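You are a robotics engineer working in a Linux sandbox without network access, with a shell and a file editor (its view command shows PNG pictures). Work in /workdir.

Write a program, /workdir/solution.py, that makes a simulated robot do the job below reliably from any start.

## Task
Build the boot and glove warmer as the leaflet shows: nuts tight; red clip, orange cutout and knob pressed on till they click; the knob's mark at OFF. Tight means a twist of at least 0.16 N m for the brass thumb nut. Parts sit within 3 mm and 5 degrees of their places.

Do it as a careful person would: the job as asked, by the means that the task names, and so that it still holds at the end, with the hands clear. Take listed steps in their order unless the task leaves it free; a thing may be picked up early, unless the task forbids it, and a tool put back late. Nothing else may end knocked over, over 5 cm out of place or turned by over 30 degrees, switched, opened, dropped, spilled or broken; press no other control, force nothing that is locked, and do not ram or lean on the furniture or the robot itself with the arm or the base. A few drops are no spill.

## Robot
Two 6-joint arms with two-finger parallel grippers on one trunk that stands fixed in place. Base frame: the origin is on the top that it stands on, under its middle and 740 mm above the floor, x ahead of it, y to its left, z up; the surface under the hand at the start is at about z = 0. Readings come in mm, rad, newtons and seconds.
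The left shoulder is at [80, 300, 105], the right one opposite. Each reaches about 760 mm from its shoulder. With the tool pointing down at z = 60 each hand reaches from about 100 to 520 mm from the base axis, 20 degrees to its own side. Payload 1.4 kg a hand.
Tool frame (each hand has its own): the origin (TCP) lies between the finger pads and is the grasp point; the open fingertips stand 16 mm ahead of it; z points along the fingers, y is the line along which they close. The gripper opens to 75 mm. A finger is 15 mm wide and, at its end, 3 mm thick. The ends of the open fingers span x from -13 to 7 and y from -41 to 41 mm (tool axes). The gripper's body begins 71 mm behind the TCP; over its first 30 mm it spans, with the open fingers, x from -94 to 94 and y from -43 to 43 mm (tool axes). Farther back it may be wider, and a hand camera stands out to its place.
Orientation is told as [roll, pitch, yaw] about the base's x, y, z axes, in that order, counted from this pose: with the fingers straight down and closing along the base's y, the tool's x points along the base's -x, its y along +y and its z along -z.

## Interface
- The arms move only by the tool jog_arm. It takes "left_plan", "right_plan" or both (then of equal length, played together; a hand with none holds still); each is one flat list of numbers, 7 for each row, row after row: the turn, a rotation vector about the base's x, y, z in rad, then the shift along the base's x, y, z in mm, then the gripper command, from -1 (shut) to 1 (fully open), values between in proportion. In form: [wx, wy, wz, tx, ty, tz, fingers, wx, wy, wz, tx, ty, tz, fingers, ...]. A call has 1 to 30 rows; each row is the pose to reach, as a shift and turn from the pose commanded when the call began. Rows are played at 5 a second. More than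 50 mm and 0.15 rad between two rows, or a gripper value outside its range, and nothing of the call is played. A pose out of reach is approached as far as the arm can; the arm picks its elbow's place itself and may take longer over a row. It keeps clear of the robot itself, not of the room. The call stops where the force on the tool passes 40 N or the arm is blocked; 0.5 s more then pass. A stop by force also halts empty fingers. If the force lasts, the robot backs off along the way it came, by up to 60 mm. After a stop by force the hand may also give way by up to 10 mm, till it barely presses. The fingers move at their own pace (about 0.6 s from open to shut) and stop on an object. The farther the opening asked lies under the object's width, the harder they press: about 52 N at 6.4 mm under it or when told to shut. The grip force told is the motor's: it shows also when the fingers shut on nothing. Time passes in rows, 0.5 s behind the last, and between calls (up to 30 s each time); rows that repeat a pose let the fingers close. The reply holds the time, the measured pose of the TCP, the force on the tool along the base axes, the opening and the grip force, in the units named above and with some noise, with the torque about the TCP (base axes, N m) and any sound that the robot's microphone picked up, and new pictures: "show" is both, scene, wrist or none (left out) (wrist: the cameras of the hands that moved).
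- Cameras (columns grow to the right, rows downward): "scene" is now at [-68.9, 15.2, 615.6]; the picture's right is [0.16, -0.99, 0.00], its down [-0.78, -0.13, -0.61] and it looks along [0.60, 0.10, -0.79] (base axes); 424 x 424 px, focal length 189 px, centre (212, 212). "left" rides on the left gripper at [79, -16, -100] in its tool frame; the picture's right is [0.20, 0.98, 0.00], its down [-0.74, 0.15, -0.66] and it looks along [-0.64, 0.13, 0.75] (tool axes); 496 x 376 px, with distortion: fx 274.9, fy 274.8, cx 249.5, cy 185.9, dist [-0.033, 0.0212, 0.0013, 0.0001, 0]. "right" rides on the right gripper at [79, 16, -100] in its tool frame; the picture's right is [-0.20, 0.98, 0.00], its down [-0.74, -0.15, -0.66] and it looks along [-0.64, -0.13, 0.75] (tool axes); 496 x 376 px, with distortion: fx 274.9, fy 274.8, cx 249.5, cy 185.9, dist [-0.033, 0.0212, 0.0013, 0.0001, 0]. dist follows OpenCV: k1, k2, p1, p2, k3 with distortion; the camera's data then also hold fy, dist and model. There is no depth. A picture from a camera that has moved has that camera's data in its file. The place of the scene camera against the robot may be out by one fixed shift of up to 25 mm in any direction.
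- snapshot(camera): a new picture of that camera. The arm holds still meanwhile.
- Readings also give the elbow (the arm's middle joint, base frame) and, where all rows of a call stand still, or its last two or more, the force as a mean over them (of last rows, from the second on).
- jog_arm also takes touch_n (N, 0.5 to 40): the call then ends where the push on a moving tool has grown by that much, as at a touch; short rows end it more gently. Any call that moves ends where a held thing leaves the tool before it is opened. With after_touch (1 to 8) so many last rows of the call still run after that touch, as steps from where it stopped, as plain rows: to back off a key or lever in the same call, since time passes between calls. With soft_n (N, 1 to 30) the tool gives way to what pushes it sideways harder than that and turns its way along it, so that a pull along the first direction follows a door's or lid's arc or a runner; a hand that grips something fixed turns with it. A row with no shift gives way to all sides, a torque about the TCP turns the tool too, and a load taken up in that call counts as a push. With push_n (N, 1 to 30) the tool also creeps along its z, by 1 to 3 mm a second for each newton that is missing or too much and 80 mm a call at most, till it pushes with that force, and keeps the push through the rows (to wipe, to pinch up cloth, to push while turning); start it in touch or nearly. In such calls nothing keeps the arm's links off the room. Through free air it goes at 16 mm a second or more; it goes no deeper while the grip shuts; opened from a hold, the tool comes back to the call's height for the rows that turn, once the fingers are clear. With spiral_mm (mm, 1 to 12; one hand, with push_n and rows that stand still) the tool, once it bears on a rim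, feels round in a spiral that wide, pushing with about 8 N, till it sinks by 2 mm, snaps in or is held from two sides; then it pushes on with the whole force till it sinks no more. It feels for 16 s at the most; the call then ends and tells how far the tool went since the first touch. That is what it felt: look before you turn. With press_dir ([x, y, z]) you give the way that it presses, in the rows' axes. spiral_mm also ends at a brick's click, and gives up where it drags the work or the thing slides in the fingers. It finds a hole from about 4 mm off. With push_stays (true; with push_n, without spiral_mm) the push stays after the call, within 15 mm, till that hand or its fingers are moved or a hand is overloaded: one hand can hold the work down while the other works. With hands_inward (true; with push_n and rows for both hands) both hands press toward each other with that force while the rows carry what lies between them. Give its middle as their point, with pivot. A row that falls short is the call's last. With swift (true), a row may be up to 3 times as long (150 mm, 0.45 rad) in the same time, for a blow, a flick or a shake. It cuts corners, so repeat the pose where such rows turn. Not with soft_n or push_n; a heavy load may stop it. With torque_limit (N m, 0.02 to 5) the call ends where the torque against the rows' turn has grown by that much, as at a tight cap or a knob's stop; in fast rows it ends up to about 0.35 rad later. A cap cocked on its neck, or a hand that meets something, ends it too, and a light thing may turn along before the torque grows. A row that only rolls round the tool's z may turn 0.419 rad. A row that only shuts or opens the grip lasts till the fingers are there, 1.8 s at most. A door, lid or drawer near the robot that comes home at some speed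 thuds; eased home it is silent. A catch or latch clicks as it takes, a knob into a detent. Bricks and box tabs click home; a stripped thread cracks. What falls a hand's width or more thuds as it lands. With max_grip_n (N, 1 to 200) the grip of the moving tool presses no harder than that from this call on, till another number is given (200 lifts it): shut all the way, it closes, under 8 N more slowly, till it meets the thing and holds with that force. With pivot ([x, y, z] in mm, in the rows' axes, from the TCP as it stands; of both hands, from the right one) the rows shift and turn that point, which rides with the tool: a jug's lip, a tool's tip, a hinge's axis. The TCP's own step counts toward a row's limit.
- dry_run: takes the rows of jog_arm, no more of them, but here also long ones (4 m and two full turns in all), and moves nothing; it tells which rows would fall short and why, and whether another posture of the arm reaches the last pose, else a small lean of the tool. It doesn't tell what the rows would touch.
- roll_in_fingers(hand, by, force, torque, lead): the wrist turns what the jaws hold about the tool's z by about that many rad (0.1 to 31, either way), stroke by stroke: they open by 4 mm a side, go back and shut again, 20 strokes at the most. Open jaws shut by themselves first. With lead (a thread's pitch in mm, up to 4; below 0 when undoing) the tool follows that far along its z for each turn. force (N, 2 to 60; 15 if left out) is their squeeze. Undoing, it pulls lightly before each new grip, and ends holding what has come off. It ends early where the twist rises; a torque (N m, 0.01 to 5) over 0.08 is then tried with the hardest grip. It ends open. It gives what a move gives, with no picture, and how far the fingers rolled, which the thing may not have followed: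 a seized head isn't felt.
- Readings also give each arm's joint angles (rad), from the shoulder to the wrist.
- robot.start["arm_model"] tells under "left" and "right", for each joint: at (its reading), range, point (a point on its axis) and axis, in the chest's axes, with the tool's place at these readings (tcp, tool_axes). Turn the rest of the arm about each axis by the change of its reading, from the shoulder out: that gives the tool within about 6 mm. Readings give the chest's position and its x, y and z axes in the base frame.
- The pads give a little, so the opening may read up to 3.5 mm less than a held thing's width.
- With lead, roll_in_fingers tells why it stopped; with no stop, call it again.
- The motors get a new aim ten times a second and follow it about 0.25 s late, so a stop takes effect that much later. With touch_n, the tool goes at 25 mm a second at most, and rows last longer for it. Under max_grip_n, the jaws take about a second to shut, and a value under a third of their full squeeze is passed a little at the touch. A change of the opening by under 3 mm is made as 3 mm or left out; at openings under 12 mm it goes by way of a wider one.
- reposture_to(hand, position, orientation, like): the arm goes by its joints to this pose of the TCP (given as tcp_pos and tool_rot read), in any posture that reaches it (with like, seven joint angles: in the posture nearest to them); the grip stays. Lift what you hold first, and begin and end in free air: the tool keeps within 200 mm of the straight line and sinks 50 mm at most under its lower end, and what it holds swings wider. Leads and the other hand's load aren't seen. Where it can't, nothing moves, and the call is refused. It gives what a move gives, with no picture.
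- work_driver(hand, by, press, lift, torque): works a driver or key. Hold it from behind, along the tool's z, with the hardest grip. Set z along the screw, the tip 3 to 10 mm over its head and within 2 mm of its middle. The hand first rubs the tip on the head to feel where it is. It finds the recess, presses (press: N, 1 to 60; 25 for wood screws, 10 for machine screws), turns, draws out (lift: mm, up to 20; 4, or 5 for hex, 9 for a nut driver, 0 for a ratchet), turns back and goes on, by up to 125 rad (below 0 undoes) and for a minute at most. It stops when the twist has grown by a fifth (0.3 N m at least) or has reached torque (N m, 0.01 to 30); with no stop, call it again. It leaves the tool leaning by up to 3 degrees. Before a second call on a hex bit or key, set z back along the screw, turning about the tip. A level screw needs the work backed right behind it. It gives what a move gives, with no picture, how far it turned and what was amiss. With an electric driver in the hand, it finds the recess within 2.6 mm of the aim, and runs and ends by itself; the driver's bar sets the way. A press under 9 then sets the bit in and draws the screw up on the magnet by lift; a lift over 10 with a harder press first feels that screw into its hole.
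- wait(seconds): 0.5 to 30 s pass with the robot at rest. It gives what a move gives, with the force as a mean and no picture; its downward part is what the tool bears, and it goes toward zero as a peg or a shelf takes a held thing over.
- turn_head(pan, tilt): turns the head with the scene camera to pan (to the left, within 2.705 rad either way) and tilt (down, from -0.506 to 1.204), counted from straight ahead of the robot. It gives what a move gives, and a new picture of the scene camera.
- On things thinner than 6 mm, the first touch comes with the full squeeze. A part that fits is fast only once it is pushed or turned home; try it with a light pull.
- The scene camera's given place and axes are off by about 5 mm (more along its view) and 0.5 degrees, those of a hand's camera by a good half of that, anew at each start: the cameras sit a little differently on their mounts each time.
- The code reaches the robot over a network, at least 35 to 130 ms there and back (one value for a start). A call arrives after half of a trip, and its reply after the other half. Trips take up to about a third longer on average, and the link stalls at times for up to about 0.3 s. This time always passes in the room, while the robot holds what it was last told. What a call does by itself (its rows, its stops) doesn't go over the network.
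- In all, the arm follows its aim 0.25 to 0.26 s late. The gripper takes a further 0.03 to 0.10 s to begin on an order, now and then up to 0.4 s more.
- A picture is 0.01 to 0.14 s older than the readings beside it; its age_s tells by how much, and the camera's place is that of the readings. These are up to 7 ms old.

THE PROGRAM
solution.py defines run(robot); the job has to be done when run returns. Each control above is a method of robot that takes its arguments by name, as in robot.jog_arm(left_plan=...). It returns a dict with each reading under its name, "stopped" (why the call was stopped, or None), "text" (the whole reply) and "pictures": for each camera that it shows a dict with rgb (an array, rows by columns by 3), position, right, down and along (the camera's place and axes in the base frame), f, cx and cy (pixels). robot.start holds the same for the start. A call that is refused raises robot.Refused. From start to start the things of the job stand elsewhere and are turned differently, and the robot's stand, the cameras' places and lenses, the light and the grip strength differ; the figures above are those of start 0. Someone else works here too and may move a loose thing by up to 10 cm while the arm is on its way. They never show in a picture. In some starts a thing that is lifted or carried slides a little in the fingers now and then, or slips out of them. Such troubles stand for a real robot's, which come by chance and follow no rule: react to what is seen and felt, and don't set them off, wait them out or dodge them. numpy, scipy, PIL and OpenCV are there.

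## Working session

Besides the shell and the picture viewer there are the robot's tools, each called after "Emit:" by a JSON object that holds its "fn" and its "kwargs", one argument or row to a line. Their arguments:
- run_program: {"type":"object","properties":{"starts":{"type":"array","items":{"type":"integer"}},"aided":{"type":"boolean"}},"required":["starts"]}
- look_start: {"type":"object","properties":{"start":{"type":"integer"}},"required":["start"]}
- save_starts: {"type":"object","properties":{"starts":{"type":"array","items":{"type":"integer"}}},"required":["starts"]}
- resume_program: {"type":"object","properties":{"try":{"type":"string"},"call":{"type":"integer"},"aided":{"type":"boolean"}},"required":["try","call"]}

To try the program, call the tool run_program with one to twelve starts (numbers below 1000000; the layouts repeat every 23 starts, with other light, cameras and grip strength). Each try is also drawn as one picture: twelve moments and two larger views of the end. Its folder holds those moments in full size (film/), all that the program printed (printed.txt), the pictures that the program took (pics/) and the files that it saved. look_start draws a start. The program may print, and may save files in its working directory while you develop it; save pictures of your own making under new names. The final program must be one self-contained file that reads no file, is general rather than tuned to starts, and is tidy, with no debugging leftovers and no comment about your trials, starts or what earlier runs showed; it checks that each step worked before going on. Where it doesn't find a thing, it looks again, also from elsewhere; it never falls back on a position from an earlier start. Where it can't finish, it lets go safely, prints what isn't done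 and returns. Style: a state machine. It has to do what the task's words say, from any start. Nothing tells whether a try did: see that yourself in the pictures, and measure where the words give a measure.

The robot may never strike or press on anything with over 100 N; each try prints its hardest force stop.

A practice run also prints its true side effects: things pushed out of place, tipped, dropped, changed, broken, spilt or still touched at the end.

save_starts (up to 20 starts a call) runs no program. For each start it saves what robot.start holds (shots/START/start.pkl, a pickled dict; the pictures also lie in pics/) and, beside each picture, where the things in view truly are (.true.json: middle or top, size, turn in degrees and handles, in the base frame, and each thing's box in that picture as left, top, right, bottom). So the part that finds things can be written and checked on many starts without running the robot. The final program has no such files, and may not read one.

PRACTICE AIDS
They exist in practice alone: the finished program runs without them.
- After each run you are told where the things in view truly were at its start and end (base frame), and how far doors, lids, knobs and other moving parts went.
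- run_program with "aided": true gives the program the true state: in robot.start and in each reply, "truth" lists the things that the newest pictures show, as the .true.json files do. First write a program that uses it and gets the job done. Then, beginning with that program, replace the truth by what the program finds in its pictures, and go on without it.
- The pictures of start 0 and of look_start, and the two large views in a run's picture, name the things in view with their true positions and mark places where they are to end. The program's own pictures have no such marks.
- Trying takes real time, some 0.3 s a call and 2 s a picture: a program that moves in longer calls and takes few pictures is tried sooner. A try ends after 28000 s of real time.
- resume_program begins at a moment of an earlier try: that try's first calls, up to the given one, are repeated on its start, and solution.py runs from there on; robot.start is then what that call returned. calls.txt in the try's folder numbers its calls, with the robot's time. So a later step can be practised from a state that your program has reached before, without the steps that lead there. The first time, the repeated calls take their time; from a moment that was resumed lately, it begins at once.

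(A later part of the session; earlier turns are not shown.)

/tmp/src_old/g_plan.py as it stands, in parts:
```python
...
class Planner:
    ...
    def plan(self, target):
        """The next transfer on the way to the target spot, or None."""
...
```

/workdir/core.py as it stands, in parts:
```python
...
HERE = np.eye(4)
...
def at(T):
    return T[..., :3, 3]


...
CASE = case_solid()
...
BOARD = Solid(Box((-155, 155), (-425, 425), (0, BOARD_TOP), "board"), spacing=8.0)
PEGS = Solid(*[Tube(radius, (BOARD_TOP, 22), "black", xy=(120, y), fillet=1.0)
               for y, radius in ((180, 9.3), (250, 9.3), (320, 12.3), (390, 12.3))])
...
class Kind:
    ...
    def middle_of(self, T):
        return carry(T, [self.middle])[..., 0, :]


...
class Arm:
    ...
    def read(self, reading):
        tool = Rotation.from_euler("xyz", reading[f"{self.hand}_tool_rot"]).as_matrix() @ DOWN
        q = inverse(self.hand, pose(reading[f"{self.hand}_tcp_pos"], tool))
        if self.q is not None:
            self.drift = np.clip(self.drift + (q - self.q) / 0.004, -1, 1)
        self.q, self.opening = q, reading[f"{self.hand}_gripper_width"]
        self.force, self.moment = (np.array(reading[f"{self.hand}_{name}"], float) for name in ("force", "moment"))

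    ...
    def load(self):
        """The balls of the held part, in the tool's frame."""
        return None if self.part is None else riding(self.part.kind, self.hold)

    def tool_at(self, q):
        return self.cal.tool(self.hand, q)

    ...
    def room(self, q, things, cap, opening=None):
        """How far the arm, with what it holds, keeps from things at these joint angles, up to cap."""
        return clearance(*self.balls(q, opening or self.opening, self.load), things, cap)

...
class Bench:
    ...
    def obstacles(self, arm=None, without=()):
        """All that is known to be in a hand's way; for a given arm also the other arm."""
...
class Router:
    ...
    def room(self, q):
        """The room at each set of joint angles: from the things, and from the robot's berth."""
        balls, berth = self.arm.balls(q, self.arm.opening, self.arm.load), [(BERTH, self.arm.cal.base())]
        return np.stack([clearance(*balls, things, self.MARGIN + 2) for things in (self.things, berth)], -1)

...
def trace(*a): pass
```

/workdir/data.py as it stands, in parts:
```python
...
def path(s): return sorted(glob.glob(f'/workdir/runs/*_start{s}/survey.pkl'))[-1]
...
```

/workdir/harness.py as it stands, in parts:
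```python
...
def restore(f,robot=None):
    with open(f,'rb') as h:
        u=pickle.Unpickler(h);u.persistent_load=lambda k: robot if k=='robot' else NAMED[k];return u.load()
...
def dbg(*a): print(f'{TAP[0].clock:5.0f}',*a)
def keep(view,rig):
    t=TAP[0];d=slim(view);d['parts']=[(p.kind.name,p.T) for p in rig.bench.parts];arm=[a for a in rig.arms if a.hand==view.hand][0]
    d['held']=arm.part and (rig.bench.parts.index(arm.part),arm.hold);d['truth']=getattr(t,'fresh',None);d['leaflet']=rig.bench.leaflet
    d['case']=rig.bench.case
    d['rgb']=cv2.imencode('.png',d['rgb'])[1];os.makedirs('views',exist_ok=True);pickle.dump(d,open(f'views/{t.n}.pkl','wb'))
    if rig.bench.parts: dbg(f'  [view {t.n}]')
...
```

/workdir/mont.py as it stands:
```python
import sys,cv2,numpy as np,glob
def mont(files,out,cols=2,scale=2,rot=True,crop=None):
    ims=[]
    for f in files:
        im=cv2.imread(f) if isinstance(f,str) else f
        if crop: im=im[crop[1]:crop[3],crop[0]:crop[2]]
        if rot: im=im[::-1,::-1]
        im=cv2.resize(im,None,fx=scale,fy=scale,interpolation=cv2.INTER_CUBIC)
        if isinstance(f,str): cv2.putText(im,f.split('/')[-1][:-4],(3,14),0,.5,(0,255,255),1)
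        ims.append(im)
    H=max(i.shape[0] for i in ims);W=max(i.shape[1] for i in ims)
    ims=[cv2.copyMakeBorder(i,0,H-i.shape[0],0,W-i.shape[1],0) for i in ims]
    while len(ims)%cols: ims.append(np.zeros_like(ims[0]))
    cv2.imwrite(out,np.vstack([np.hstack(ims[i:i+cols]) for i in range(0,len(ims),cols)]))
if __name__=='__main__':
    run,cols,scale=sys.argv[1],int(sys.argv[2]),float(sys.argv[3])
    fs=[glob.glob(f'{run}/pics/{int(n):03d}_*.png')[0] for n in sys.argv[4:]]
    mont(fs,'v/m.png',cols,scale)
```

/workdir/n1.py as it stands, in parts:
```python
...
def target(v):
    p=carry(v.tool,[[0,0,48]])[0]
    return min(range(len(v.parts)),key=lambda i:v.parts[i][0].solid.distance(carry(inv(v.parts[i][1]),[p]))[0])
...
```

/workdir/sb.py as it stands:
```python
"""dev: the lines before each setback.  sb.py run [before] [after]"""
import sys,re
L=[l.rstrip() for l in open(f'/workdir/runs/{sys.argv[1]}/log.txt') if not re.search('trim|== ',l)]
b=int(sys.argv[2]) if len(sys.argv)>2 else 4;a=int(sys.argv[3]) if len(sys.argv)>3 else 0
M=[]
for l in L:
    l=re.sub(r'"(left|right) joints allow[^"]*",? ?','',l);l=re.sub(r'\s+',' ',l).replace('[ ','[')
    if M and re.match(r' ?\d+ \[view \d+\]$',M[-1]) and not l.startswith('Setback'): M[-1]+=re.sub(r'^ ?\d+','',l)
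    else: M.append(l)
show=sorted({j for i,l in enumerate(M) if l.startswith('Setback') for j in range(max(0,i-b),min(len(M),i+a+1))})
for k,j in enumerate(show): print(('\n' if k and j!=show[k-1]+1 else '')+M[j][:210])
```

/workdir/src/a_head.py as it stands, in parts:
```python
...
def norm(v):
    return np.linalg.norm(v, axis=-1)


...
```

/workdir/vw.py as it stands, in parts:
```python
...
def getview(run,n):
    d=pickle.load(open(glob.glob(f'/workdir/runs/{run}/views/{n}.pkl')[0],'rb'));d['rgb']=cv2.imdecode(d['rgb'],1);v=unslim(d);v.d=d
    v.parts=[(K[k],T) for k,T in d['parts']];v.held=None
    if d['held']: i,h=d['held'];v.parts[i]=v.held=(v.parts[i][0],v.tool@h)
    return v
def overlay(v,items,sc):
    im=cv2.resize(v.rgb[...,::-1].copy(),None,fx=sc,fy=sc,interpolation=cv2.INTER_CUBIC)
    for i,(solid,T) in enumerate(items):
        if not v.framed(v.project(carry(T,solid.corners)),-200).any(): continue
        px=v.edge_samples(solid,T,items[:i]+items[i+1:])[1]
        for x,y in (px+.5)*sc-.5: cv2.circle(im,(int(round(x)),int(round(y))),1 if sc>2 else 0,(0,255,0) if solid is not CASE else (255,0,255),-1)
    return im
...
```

```bash
cd /workdir && python3 sb.py 019_start40 75 14 | cut -c1-130 | awk '$1>1700' | grep -v "case 0" | head -70; sed -n 100,240p src/c_models.py
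```

```text
Fitted the fan wheel.
Fitted the heater.
Setback: the red clip didn't find its seat
Setback: the red clip didn't find its seat
Fitted the red clip.
Setback: the dust filter doesn't sit right
Fitted the dust filter.
 1782 seating 0.72 85 [-0.4 -1.8 -0. -0.8 -0.2 1.7]
 1788 seating 0.7 86 [-0.4 -1.5 -0. -1. -0.3 1.7]
 1795 seating 0.69 85 [-0.4 -1.8 -0. -0.8 -0.1 1.5]
 1801 seating 0.68 86 [-0.3 -1.3 -0. -0.9 -0.3 1.7]
 1808 seating 0.66 86 [-0.2 -1.5 -0. -0.8 -0.2 1.5]
 1814 seating 0.71 86 [-0.3 -1.5 -0. -1. -0.2 1.5]
 1821 seating 0.71 85 [-0.3 -1.8 -0. -0.8 -0.2 1.4]
 1827 seating 0.71 86 [-0.4 -1.4 -0. -1. -0.3 1.6]
 1834 seating 0.66 86 [-0.3 -1.7 -0. -0.8 -0.2 1.3]
 1840 seating 0.71 85 [-0.3 -1.6 -0. -0.8 -0.2 1.5]
 1846 seating 0.66 86 [-0.2 -1.6 -0. -0.7 -0.1 1.3]
 1852 seating 0.7 86 [-0.5 -1.4 -0. -0.9 -0.2 1.2]
 1858 seating 0.73 86 [-0.5 -1.5 -0. -0.9 -0.2 1.1]
 1865 seating 0.69 86 [-0.5 -1.4 -0. -1. -0.3 1.2]
 1872 seating 0.68 86 [-0.3 -1.7 -0. -0.8 -0.2 1.1]
 1878 seating 0.67 86 [-0.4 -1.1 -0. -0.9 -0.2 1. ]
 1884 seating 0.67 86 [-0.2 -1.5 -0. -0.7 -0.1 0.9]
 1891 seating 0.7 86 [-0.5 -1.2 -0. -1. -0.3 1. ]
 1898 seating 0.7 86 [-0.5 -1.8 -0. -0.8 -0.2 0.8]
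 1904 seating 0.68 86 [-0.5 -1.4 -0. -1. -0.3 0.8]
 1911 seating 0.66 86 [-0.3 -1.7 -0. -0.8 -0.2 0.7]
 1918 seating 0.66 86 [-0.1 -1.5 -0. -0.8 -0.3 0.9]
 1924 seating 0.63 86 [-0.2 -1.6 -0. -0.7 -0.1 0.5]
 1930 seating 0.66 85 [-0.5 -1.6 -0. -0.9 -0.3 0.7]
 1936 seating 0.68 86 [-0.4 -1.6 -0. -0.8 -0.2 0.5]
 1943 seating 0.67 86 [-0.5 -1.6 -0. -1. -0.3 0.6]
 1949 seating 0.65 86 [-0.4 -1.6 -0. -0.7 -0.1 0.3]
 1956 twist [-2.2 -0.4 0.7 -5.3 3.3 -22.7] [0.2 0.2 0.1] []
 1957 twist [-1.3 -1.1 0.9 -3.9 0.9 -18.7] [0.2 0.2 0.1] []
 1959 twist [1.5 1.8 -1.7 -3.2 -1.8 -28.6] [0.2 0.1 0.1] []
 1960 twist [-1.3 0.7 -1.2 -2.6 1.7 -20.6] [0.1 0.2 0. ] []
 1961 twist [0.4 -0.4 0.8 -4.3 -1.5 -21.5] [0.1 0.1 0.1] []
 1963 seating 0.64 86 [-0.3 -1.6 -0. -0.7 -0.1 0.3]
 1970 twist [-1.8 0.5 -0.4 -4. 3.5 -24.1] [0.1 0.2 0. ] []
 1971 twist [-0.7 -0.6 1.3 -4.7 -0.9 -20.3] [0.1 0.2 0.1] []
 1972 twist [-1.4 1.1 -2.4 -1.7 1. -20.5] [0.1 0.4 0. ] []
 1974 twist [0.1 -0.8 1.1 -4.2 -0.2 -20.1] [0.1 0.3 0. ] []
 1975 twist [-0.3 -0. 0.3 -3.3 0.6 -18.7] [0.1 0.3 0.1] []
 1977 seating 0.68 85 [-0.4 -1.5 -0. -0.7 -0.2 0.3]
 1984 twist [-1.1 0.1 0. -3.1 1.5 -21.9] [0.1 0.1 0.1] []
 1985 twist [-1.2 1.8 -2.1 -1.7 1.2 -19.7] [0.1 0.1 0.1] []
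 1986 twist [-0.1 -0.7 1. -5.3 -0.7 -24. ] [0.1 0.2 0.1] []
 1988 twist [0.3 0.3 0.1 -4.3 -0.9 -23.4] [0.1 0.2 0.1] []
 1989 twist [-0.7 1.8 -2.1 -0.7 1. -20.3] [0.2 0.1 0.1] []
 1991 seating 0.68 86 [-0.3 -1.3 -0. -0.8 -0.2 0.2]
Setback: the nut doesn't come tight
 1994 seating 0.69 86 [-0.5 -1.6 -0. -0.9 -0.3 0.2]
 2004 twist [0. 0.1 0.2 -4.2 0.3 -23.9] [0.1 0.2 0.1] []
 2005 twist [-1.2 0.1 -0.1 -3. 0.4 -19.7] [0.2 0.2 0.1] []
 2006 twist [-0.5 0.5 -0.3 -3. -1.9 -20.5] [0.2 0.2 0.1] []
 2007 twist [0.5 0.5 -0.6 -1.7 -1.6 -17.5] [0.3 0.2 0.1] []
 2009 twist [-1.5 0.2 -0.2 -2.9 0. -17.4] [0.3 0.2 0.1] []
 2012 seating 0.68 86 [-0.5 -1.5 -0. -0.9 -0.2 -0. ]
 2020 twist [0.3 1.3 -1.3 -4.2 -0.7 -28.3] [0.1 0. 0.1] []
 2021 twist [0. -0.7 0.9 -4.3 -1.2 -23. ] [0.3 0.1 0.1] []
 2022 twist [-2.9 -0. -0.1 -3.4 1.2 -19.9] [0.1 0.1 0. ] []
 2023 twist [0.7 0.9 -1. -2. -2.8 -21.8] [0.3 0.1 0.1] []
 2024 twist [-1.9 0.2 -0.2 -2.9 -0. -18. ] [0.2 0.2 0.1] []
UPRIGHT, UPSIDE_DOWN, ON_ITS_SIDE, ON_ITS_END = np.eye(3), about(X, np.pi), about(X, np.pi / 2), about(Y, np.pi / 2)
ALL_ROUND = about(Z, rad(np.arange(0, 360, 15)))
HALF_TURNS = np.array([np.eye(3), about(Z, np.pi), about(X, np.pi), about(Y, np.pi)])


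class Kind:
    """A kind of part: its solid, the turns that leave it alike, the ways it can lie and be held.

    A hold is a direction of closing (a turn about the part's z), a width, heights on the part's axis and depths
    in the fingers. The grasps come as an array of tool poses: one row for each way of holding, with its alike copies.
    """

    def __init__(self, name, solid, alike, rests, holds, pitches=np.arange(-135, 136, 7.5)):
        self.name, self.solid, self.rests, self.holds, self.pitches = name, solid, rests, holds, pitches
        self.colour = solid.pieces[0].colour
        self.middle = (solid.lo + solid.hi) / 2
        self.size = solid.hi - solid.lo
        self.round = isinstance(solid.pieces[0], Tube)
        self.alike = pose(self.middle - alike @ self.middle, alike)

    @cached_property
    def grasps(self):
        """Tool poses in the part's frame, widths and costs."""
        rows = []
        for yaw, width, heights, depths in self.holds:
            for height, depth, pitch in itertools.product(heights, depths, rad(self.pitches)):
                rot = about(Z, yaw) @ about(Y, pitch) @ DOWN
                tool = pose(height * Z - rot @ (-1.5, 0, depth), rot)
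                balls = hand_balls("left", round(width + 8))
                if (self.solid.distance(carry(tool, balls[:, :3])) - balls[:, 3]).min() > 2:
                    rows.append((self.alike @ tool, width, 0.03 * depth + 0.1 * heights.index(height)))
        return tuple(np.array(column) for column in zip(*rows))

    def likest(self, T, wanted):
        """Of the poses that look like T, the nearest to the wanted one."""
        if len(self.alike) >= len(ALL_ROUND):
            copies = T @ self.alike[::len(ALL_ROUND)]
            copies = np.array([pose(at(T), aligning(axes(wanted) @ Z, axes(T) @ Z) @ axes(wanted)) for T in copies])
        else:
            copies = T @ self.alike
        return copies[norm(gap(wanted, copies)[:, :3]).argmin()]

    def middle_of(self, T):
        return carry(T, [self.middle])[..., 0, :]


def block(name, colour, thickness, height, face):
    solid = Solid(Box((-28, 28), (-thickness / 2, thickness / 2), (0, height), colour, fillet=1.0),
                  Box((-24.5, 24.5), (-thickness / 2 - 0.02, thickness / 2 + 0.02), (3.5, height - 3.5), face,
                      drawn=False, solid=False))
    holds = [(0, thickness, [height - 12, height - 6], [6]),
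             (np.pi / 2, 56, [height - 12, height / 2], [6, 11, 14, 16])]
    return Kind(name, solid, HALF_TURNS, (UPRIGHT, ON_ITS_SIDE, ON_ITS_END), holds)


def pipe(name, radius, length):
    solid = Solid(Tube(radius + 0.1, (0, length), "white", bore=radius - 3, fillet=0.8), spacing=3.0)
    holds = [(0, 2 * radius, [length - 14, length - 35, length / 2], [2, 10])]
    return Kind(name, solid, np.concatenate([ALL_ROUND, ALL_ROUND @ UPSIDE_DOWN]), (UPRIGHT, ON_ITS_SIDE), holds)


def nozzle(name, colour, radius, dome):
    solid = Solid(Tube(radius, (0, 52), colour, fillet=0.5, dome=dome), Tube(radius - 3.5, (-0.02, 0), solid=False))
    return Kind(name, solid, ALL_ROUND, (UPRIGHT, ON_ITS_SIDE), [(0, 2 * radius, [27, 18], [2, 9])])


EVERY_WAY = (UPRIGHT, ON_ITS_SIDE, UPSIDE_DOWN)
CUTOUT = Kind("orange cutout", Solid(Tube(8, (0, 30), "orange", fillet=1.5, dome=1.8),
                                     Tube(8.02, (1, 9), "silver", solid=False), spacing=1.5),
              ALL_ROUND, EVERY_WAY, [(0, 16, [22, 26, 15], [8, 11, 13])])
FAN = Kind("fan wheel", Solid(Tube(28, (26.5, 28), "white", bore=20), Tube(28, (0, 1.5), "white"),
                              Tube(8.7, (1.5, 28), "white", bore=3.7), Tube(27, (1.5, 26.5), bore=21, drawn=False)),
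           ALL_ROUND, EVERY_WAY, [(0, 56, [16, 21], [6, 11])])
HEATER = block("heater", "copper", 24, 40, "silver")
CLIP = Kind("red clip", Solid(Tube(7.85, (0, 12), "red", fillet=1.1, dome=1.5),
                              Tube(3, (-0.02, 0), "black", solid=False), spacing=1.5),
            ALL_ROUND, EVERY_WAY, [(0, 16, [7, 9], [11, 13])])
DUST_FILTER = block("dust filter", "green", 12, 46, "white")
CHARCOAL_FILTER = block("charcoal filter", "black", 16, 46, "black")
DECK_TOP = RIM + 6
LONG_SOCKETS, SHORT_SOCKETS = ((42, 52), (42, -52)), ((-42, 52), (-42, -52))
DECK = Kind("deck", Solid(Box((-80, 80), (-130, 130), (0, 6), "black"),
                          Box((-7, 7), (-22, 22), (6, 32), "black", fillet=2.5, drawn=False),
                          *[Tube(20, (6, 26), "blue", bore=16.5, xy=xy, fillet=0.5) for xy in LONG_SOCKETS],
                          *[Tube(17, (6, 26), "yellow", bore=13.5, xy=xy, fillet=0.5) for xy in SHORT_SOCKETS],
                          *[Tube(4.7, (5.99, 6), xy=xy, solid=False) for xy in STUDS], spacing=3.5),
            HALF_TURNS[:1], (UPRIGHT,), [(yaw, 14, [21], [6]) for yaw in (np.pi / 2, -np.pi / 2)],
            np.arange(-45, 46, 7.5))
KNOB_TOP = 19.5
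KNOB = Kind("knob", Solid(Tube(13.7, (0, KNOB_TOP), "white", fillet=1.2, dome=1.6),
                          Tube(3, (-0.02, 0), "black", solid=False),
                          Box((1.5, 12), (-1.3, 1.3), (KNOB_TOP, KNOB_TOP + 0.02), "red", drawn=False, solid=False),
                          spacing=2.0),
            HALF_TURNS[:1], EVERY_WAY, [(yaw, 28, [11], [10]) for yaw in rad(np.arange(0, 360, 15))],
            np.arange(-135, 136, 15))
NUT = Kind("thumb nut", Solid(Tube(14.55, (5, 16.2), "brass", bore=4.2, fillet=0.4, dome=0.9),
                              Tube(10, (0, 5), "brass", bore=4.2), spacing=2.0),
           ALL_ROUND, EVERY_WAY, [(0, 30, [10], [10, 13])])
SHORT_PIPE, LONG_PIPE = pipe("short pipe", 13, 90), pipe("long pipe", 16, 150)
YELLOW_NOZZLE, BLUE_NOZZLE = nozzle("yellow nozzle", "yellow", 17, 15.2), nozzle("blue nozzle", "blue", 20, 16.2)


@dataclass(eq=False)
class Step:
    """A part to fit."""
    kind: Kind
    seat: np.ndarray     # its pose in the case's frame
    depth: float         # how far it goes in
    caught: float        # lower than this over its seat, it has surely found its way in
    push: float          # the hardest push that it is likely to need
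    onto: Kind = None    # the kind of part that takes it, where that isn't the case

    @property
    def clicks(self):
        return self.kind in (CUTOUT, CLIP, KNOB)

    @property
    def snug(self):
        """Whether it rubs all the way in, so that drawing it out would lift the case."""
        return self.kind in (SHORT_PIPE, LONG_PIPE)

    @property
    def home(self):
        """How high over its seat a push may leave it."""
        return self.caught if self.kind is NUT else 2.5


STEPS = [Step(CUTOUT, pose((*SOCKET, FLOOR)), 10, 5.5, 36),
         Step(FAN, pose((*SPINDLE, 22)), 34, 14, 8),
         Step(HEATER, pose((0, HEATER_SLOT[0], FLOOR)), 16, 8, 8),
         Step(CLIP, pose((*SPINDLE, 50)), 6, 3, 36),
         Step(DUST_FILTER, pose((0, DUST_SLOT[0], FLOOR)), 16, 8, 8),
         Step(CHARCOAL_FILTER, pose((0, CHARCOAL_SLOT[0], FLOOR)), 16, 8, 8),
         Step(DECK, pose((0, 0, RIM)), 22, 9, 5),
         Step(KNOB, pose((*SHAFT, CONSOLE_TOP)), 10, 5, 36),
         *[Step(NUT, pose((*xy, DECK_TOP)), 18, 10.5, 3) for xy in STUDS],
         *[Step(SHORT_PIPE, pose((*xy, DECK_TOP)), 20, 16, 32, DECK) for xy in SHORT_SOCKETS],
         *[Step(LONG_PIPE, pose((*xy, DECK_TOP)), 20, 16, 32, DECK) for xy in LONG_SOCKETS],
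         *[Step(YELLOW_NOZZLE, pose((*xy, DECK_TOP + 74)), 16, 9, 16, SHORT_PIPE) for xy in SHORT_SOCKETS],
         *[Step(BLUE_NOZZLE, pose((*xy, DECK_TOP + 134)), 16, 9, 16, LONG_PIPE) for xy in LONG_SOCKETS]]
KIT = Counter(step.kind for step in STEPS)
```

```bash
cd /workdir && python3 vw.py h=28 size=260 cols=6 019_start40 151 153 158 167 233 246 && grep -n -A3 -B3 "546   down" runs/019_start40/log.txt | cut -c1-200; python3 - <<'E'
import pickle,numpy as np
np.set_printoptions(precision=3,suppress=True,linewidth=200)
with open('/workdir/runs/019_start40/trace.pkl','rb') as h:
    try:
        while 1:
            t=pickle.load(h)
            if 230<=t[0]<=237: print(t[0],t[1],len(t[4]),'goal',t[4][-1],'q',t[5],t[8])
    except EOFError: pass
E
```

```text
211-  538 == deliver call 231
212-  543   [view 233]
213-  543   hold 0.84 27 [ 0.  -3.7 -0.   0.4 -0.3  0.1]
214:  546   down [ -0.5   1.    0.1  -2.5  -0.3 -13.4]
215-  550   [view 238]
216-  550   near ['0.70/59/0.96', '0.70/59/0.96', '0.45/59/0.88', '0.70/58/0.96', '0.48/59/0.91', '0.45/76/0.87'] 0 0.78 [ 0.1  0.1 -0.   0.1  0.9 -0.1]
217-  550 == choose call 238
230 seek 13 goal [ 0.079  0.152  1.921  1.151 -0.067  1.46 ] q [ 0.078  0.138  1.924  1.148 -0.084  1.457] [-3.4 -0.6  0.9]
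231 follow 6 goal [ 0.079  0.099  1.762  1.334 -0.084  1.459] q [ 0.078  0.113  1.774  1.321 -0.087  1.458] [-0.1  0.5 -2.3]
232 travel 14 goal [ 0.416  0.382  1.688  1.222 -0.004  0.074] q [0.412 0.369 1.68  1.233 0.001 0.079] [ 0.7 -1.   1. ]
234 follow 9 goal [ 0.425  0.619  1.553  1.321 -0.021  0.064] q [ 0.425  0.587  1.521  1.363 -0.023  0.061] [2.5 1.3 9.8]
235 let_go 1 goal [ 0.425  0.587  1.521  1.363 -0.023  0.061] q [ 0.421  0.586  1.519  1.368 -0.023  0.06 ] [-3.5 -1.5  1.3]
236 grip 1 goal [ 0.425  0.587  1.521  1.363 -0.023  0.061] q [ 0.423  0.585  1.52   1.367 -0.023  0.061] [-0.6 -0.1  0.6]
237 follow 5 goal [ 0.424  0.601  1.338  1.537 -0.019  0.06 ] q [ 0.423  0.592  1.351  1.525 -0.023  0.061] [-3.1 -1.6 -1.1]
```

View /workdir/v/m.png

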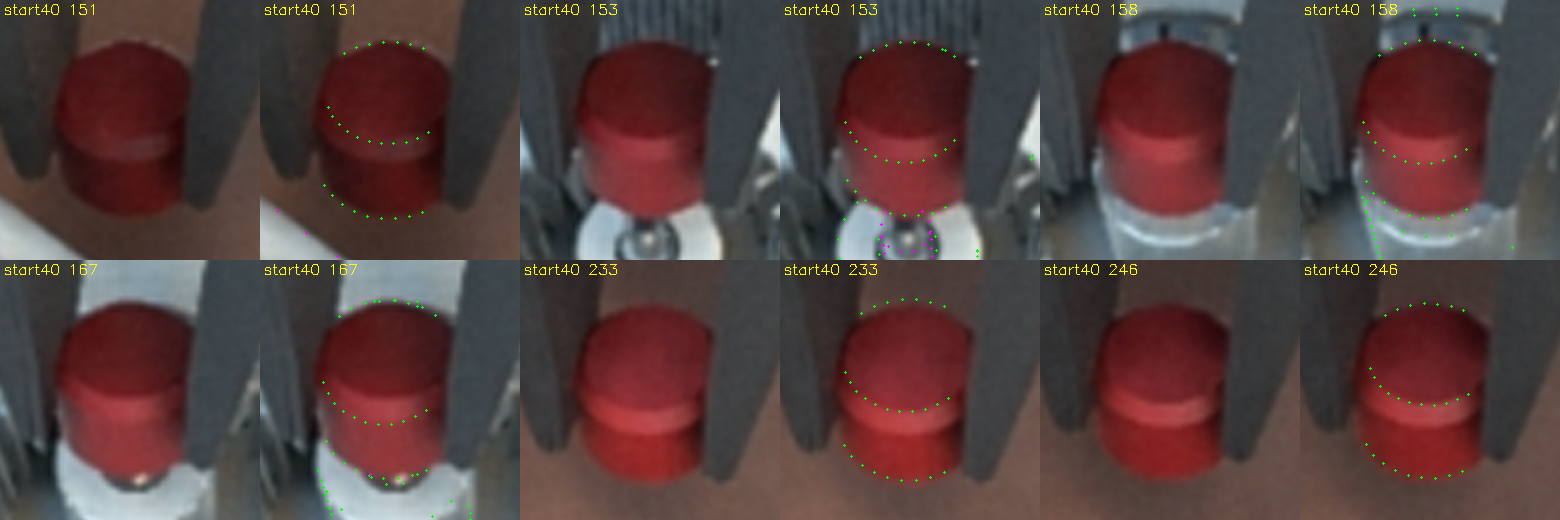

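```bash
cd /workdir && cat > /tmp/q12.py <<'E'
import sys;sys.path.insert(0,'/workdir')
from vw import *
from harness import restore,deg
run='019_start40'
ims=[]
for n in (233,238):
    v=getview(run,n)
    items=[(k.solid,T) for k,T in v.parts]+[(CASE,v.d.get('case',HERE)),(BOARD,HERE),(PEGS,HERE)]
    ims.append(overlay(v,items,1.3)[::-1,::-1]); print(n,v.q.round(3),v.d['support'],v.d['count'],at(v.tool),at(v.camera))
print([(k.name,k.middle_of(T).round()) for k,T in v.parts if norm(at(T)-at(v.tool))<220])
cv2.imwrite('v/m.png',np.hstack(ims))
E
python3 /tmp/q12.py
```

```text
233 [0.4 0.4 1.7 1.2 0.  0.1] 0.8167307525569647 138 [-23.8 209.5  57.3] [-75.2 158.3 158.5]
238 [ 0.4  0.6  1.4  1.5 -0.   0.1] 0.8339608010813477 152 [-10.5 216.2  72.2] [-45.  175.5 184.7]
[('deck', array([-134.,  366.,   23.])), ('long pipe', array([120., 320.,  81.])), ('fan wheel', array([ 0., 62., 36.])), ('blue nozzle', array([ 49., 264.,  32.])), ('heater', array([ 0.,  5., 32.])), ('blue nozzle', array([ 62., 182.,  32.])), ('red clip', array([-23., 210.,  12.]))]
```

View /workdir/v/m.png

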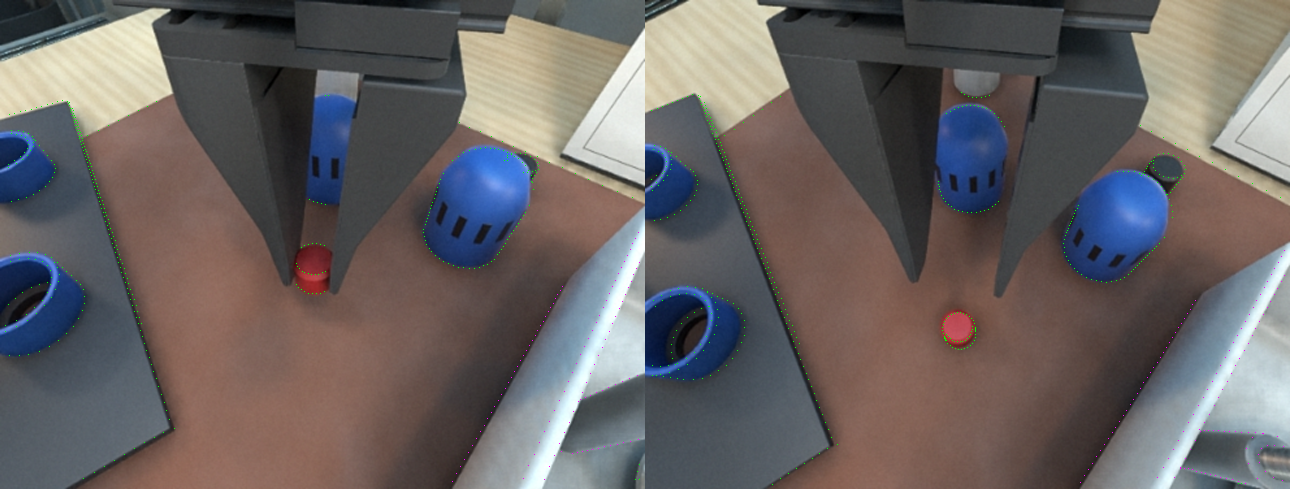

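```bash
cd /workdir && cat > /tmp/q13.py <<'E'
import sys;sys.path.insert(0,'/workdir/')
import importlib.util,glob
src=''.join(open(f).read() for f in sorted(glob.glob('/workdir/src019/*.py')))+'\ndef dbg(*a): pass\ndef keep(*a): pass\ndef trace(*a): pass\n'
import types;core=types.ModuleType('core');sys.modules['core']=core;exec(src,core.__dict__)
from harness import *
job=restore('runs/019_start40/ck231.pkl')[0];arm=job.rig.arms[0]
print(at(arm.hold),at(arm.belief[0]),at(job.plan.target.T))
for q in ([0.425,0.619,1.553,1.321,-0.021,0.064],[0.425,0.587,1.521,1.363,-0.023,0.061]):
    q=np.array(q);print(at(arm.tool_at(q)),arm.tool_at(q)[:3,2].round(2)*100,[(round(float(arm.room(q[None],[t],40)[0])),at(t[1]).round()) for t in job.bench.obstacles(arm) if arm.room(q[None],[t],40)[0]<arm.room(q[None],[],40)[0]])
E
python3 /tmp/q13.py; sed -n 75,98p src/c_models.py
```

```text
[-1.  -0.2 15.5] [-2.   0.1 15.3] [-25. 210.   6.]
[-23.2 211.3  14.6] [-25. -14. -96.] []
[-20.4 212.4  32.3] [-23. -14. -96.] [(9, array([0., 0., 0.])), (0, array([ 49., 264.,   6.]))]
                  for x in np.linspace(back + thick / 2, front - thick / 2, count)]
    half = max(46, opening / 2 + 24)
    balls += [(x, y, -82, 19) for x in (-76, -54, -32, -10) for y in np.linspace(18 - half, half - 18, 4)]
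    balls += [(x, y, z, 4) for x in (-91, 6) for y in np.linspace(3 - half, half - 3, 5) for z in (-67, -97)]
    lens, side = np.array([79, -16 * SIDE[hand], -100]), SIDE[hand]
    sides = np.array([[0.2 * side, 0.98, 0], [-0.74, 0.15 * side, -0.66], [-0.64, 0.13 * side, 0.75]])
    balls += [(*(lens + np.array(corner) @ sides), 9)
              for corner in itertools.product((-15, 0, 15), (-15, 0, 15), (-5, -19))]
    balls += [(-44, 0, -122, 44), (-44, 0, -166, 50), (10, -6 * side, -118, 26), (48, -12 * side, -120, 26)]
    return np.array(balls)


def arm_balls(hand, q, opening, load=None):
    """Centres (..., n, 3) and radii of the balls that fill an arm, its hand and a load (balls in the tool's frame)."""
    tool, joints, _ = linkage(hand, q)
    riding = hand_balls(hand, round(opening))
    riding = riding if load is None else np.vstack([riding, load])
    shares = np.array([[0.4, 0.6, 0, 0], [0, 1, 0, 0], [0, 0.75, 0.25, 0], [0, 0.5, 0.5, 0], [0, 0.25, 0.75, 0],
                       [0, 0, 1, 0]])
    centres = np.concatenate([shares @ joints[..., 1:5, :], carry(tool, riding[:, :3])], -2)
    return centres, np.r_[[50, 70, 60, 55, 50, 48], riding[:, 3]]


# ---------------------------------------------------------------- the parts, each upright on its own origin
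```

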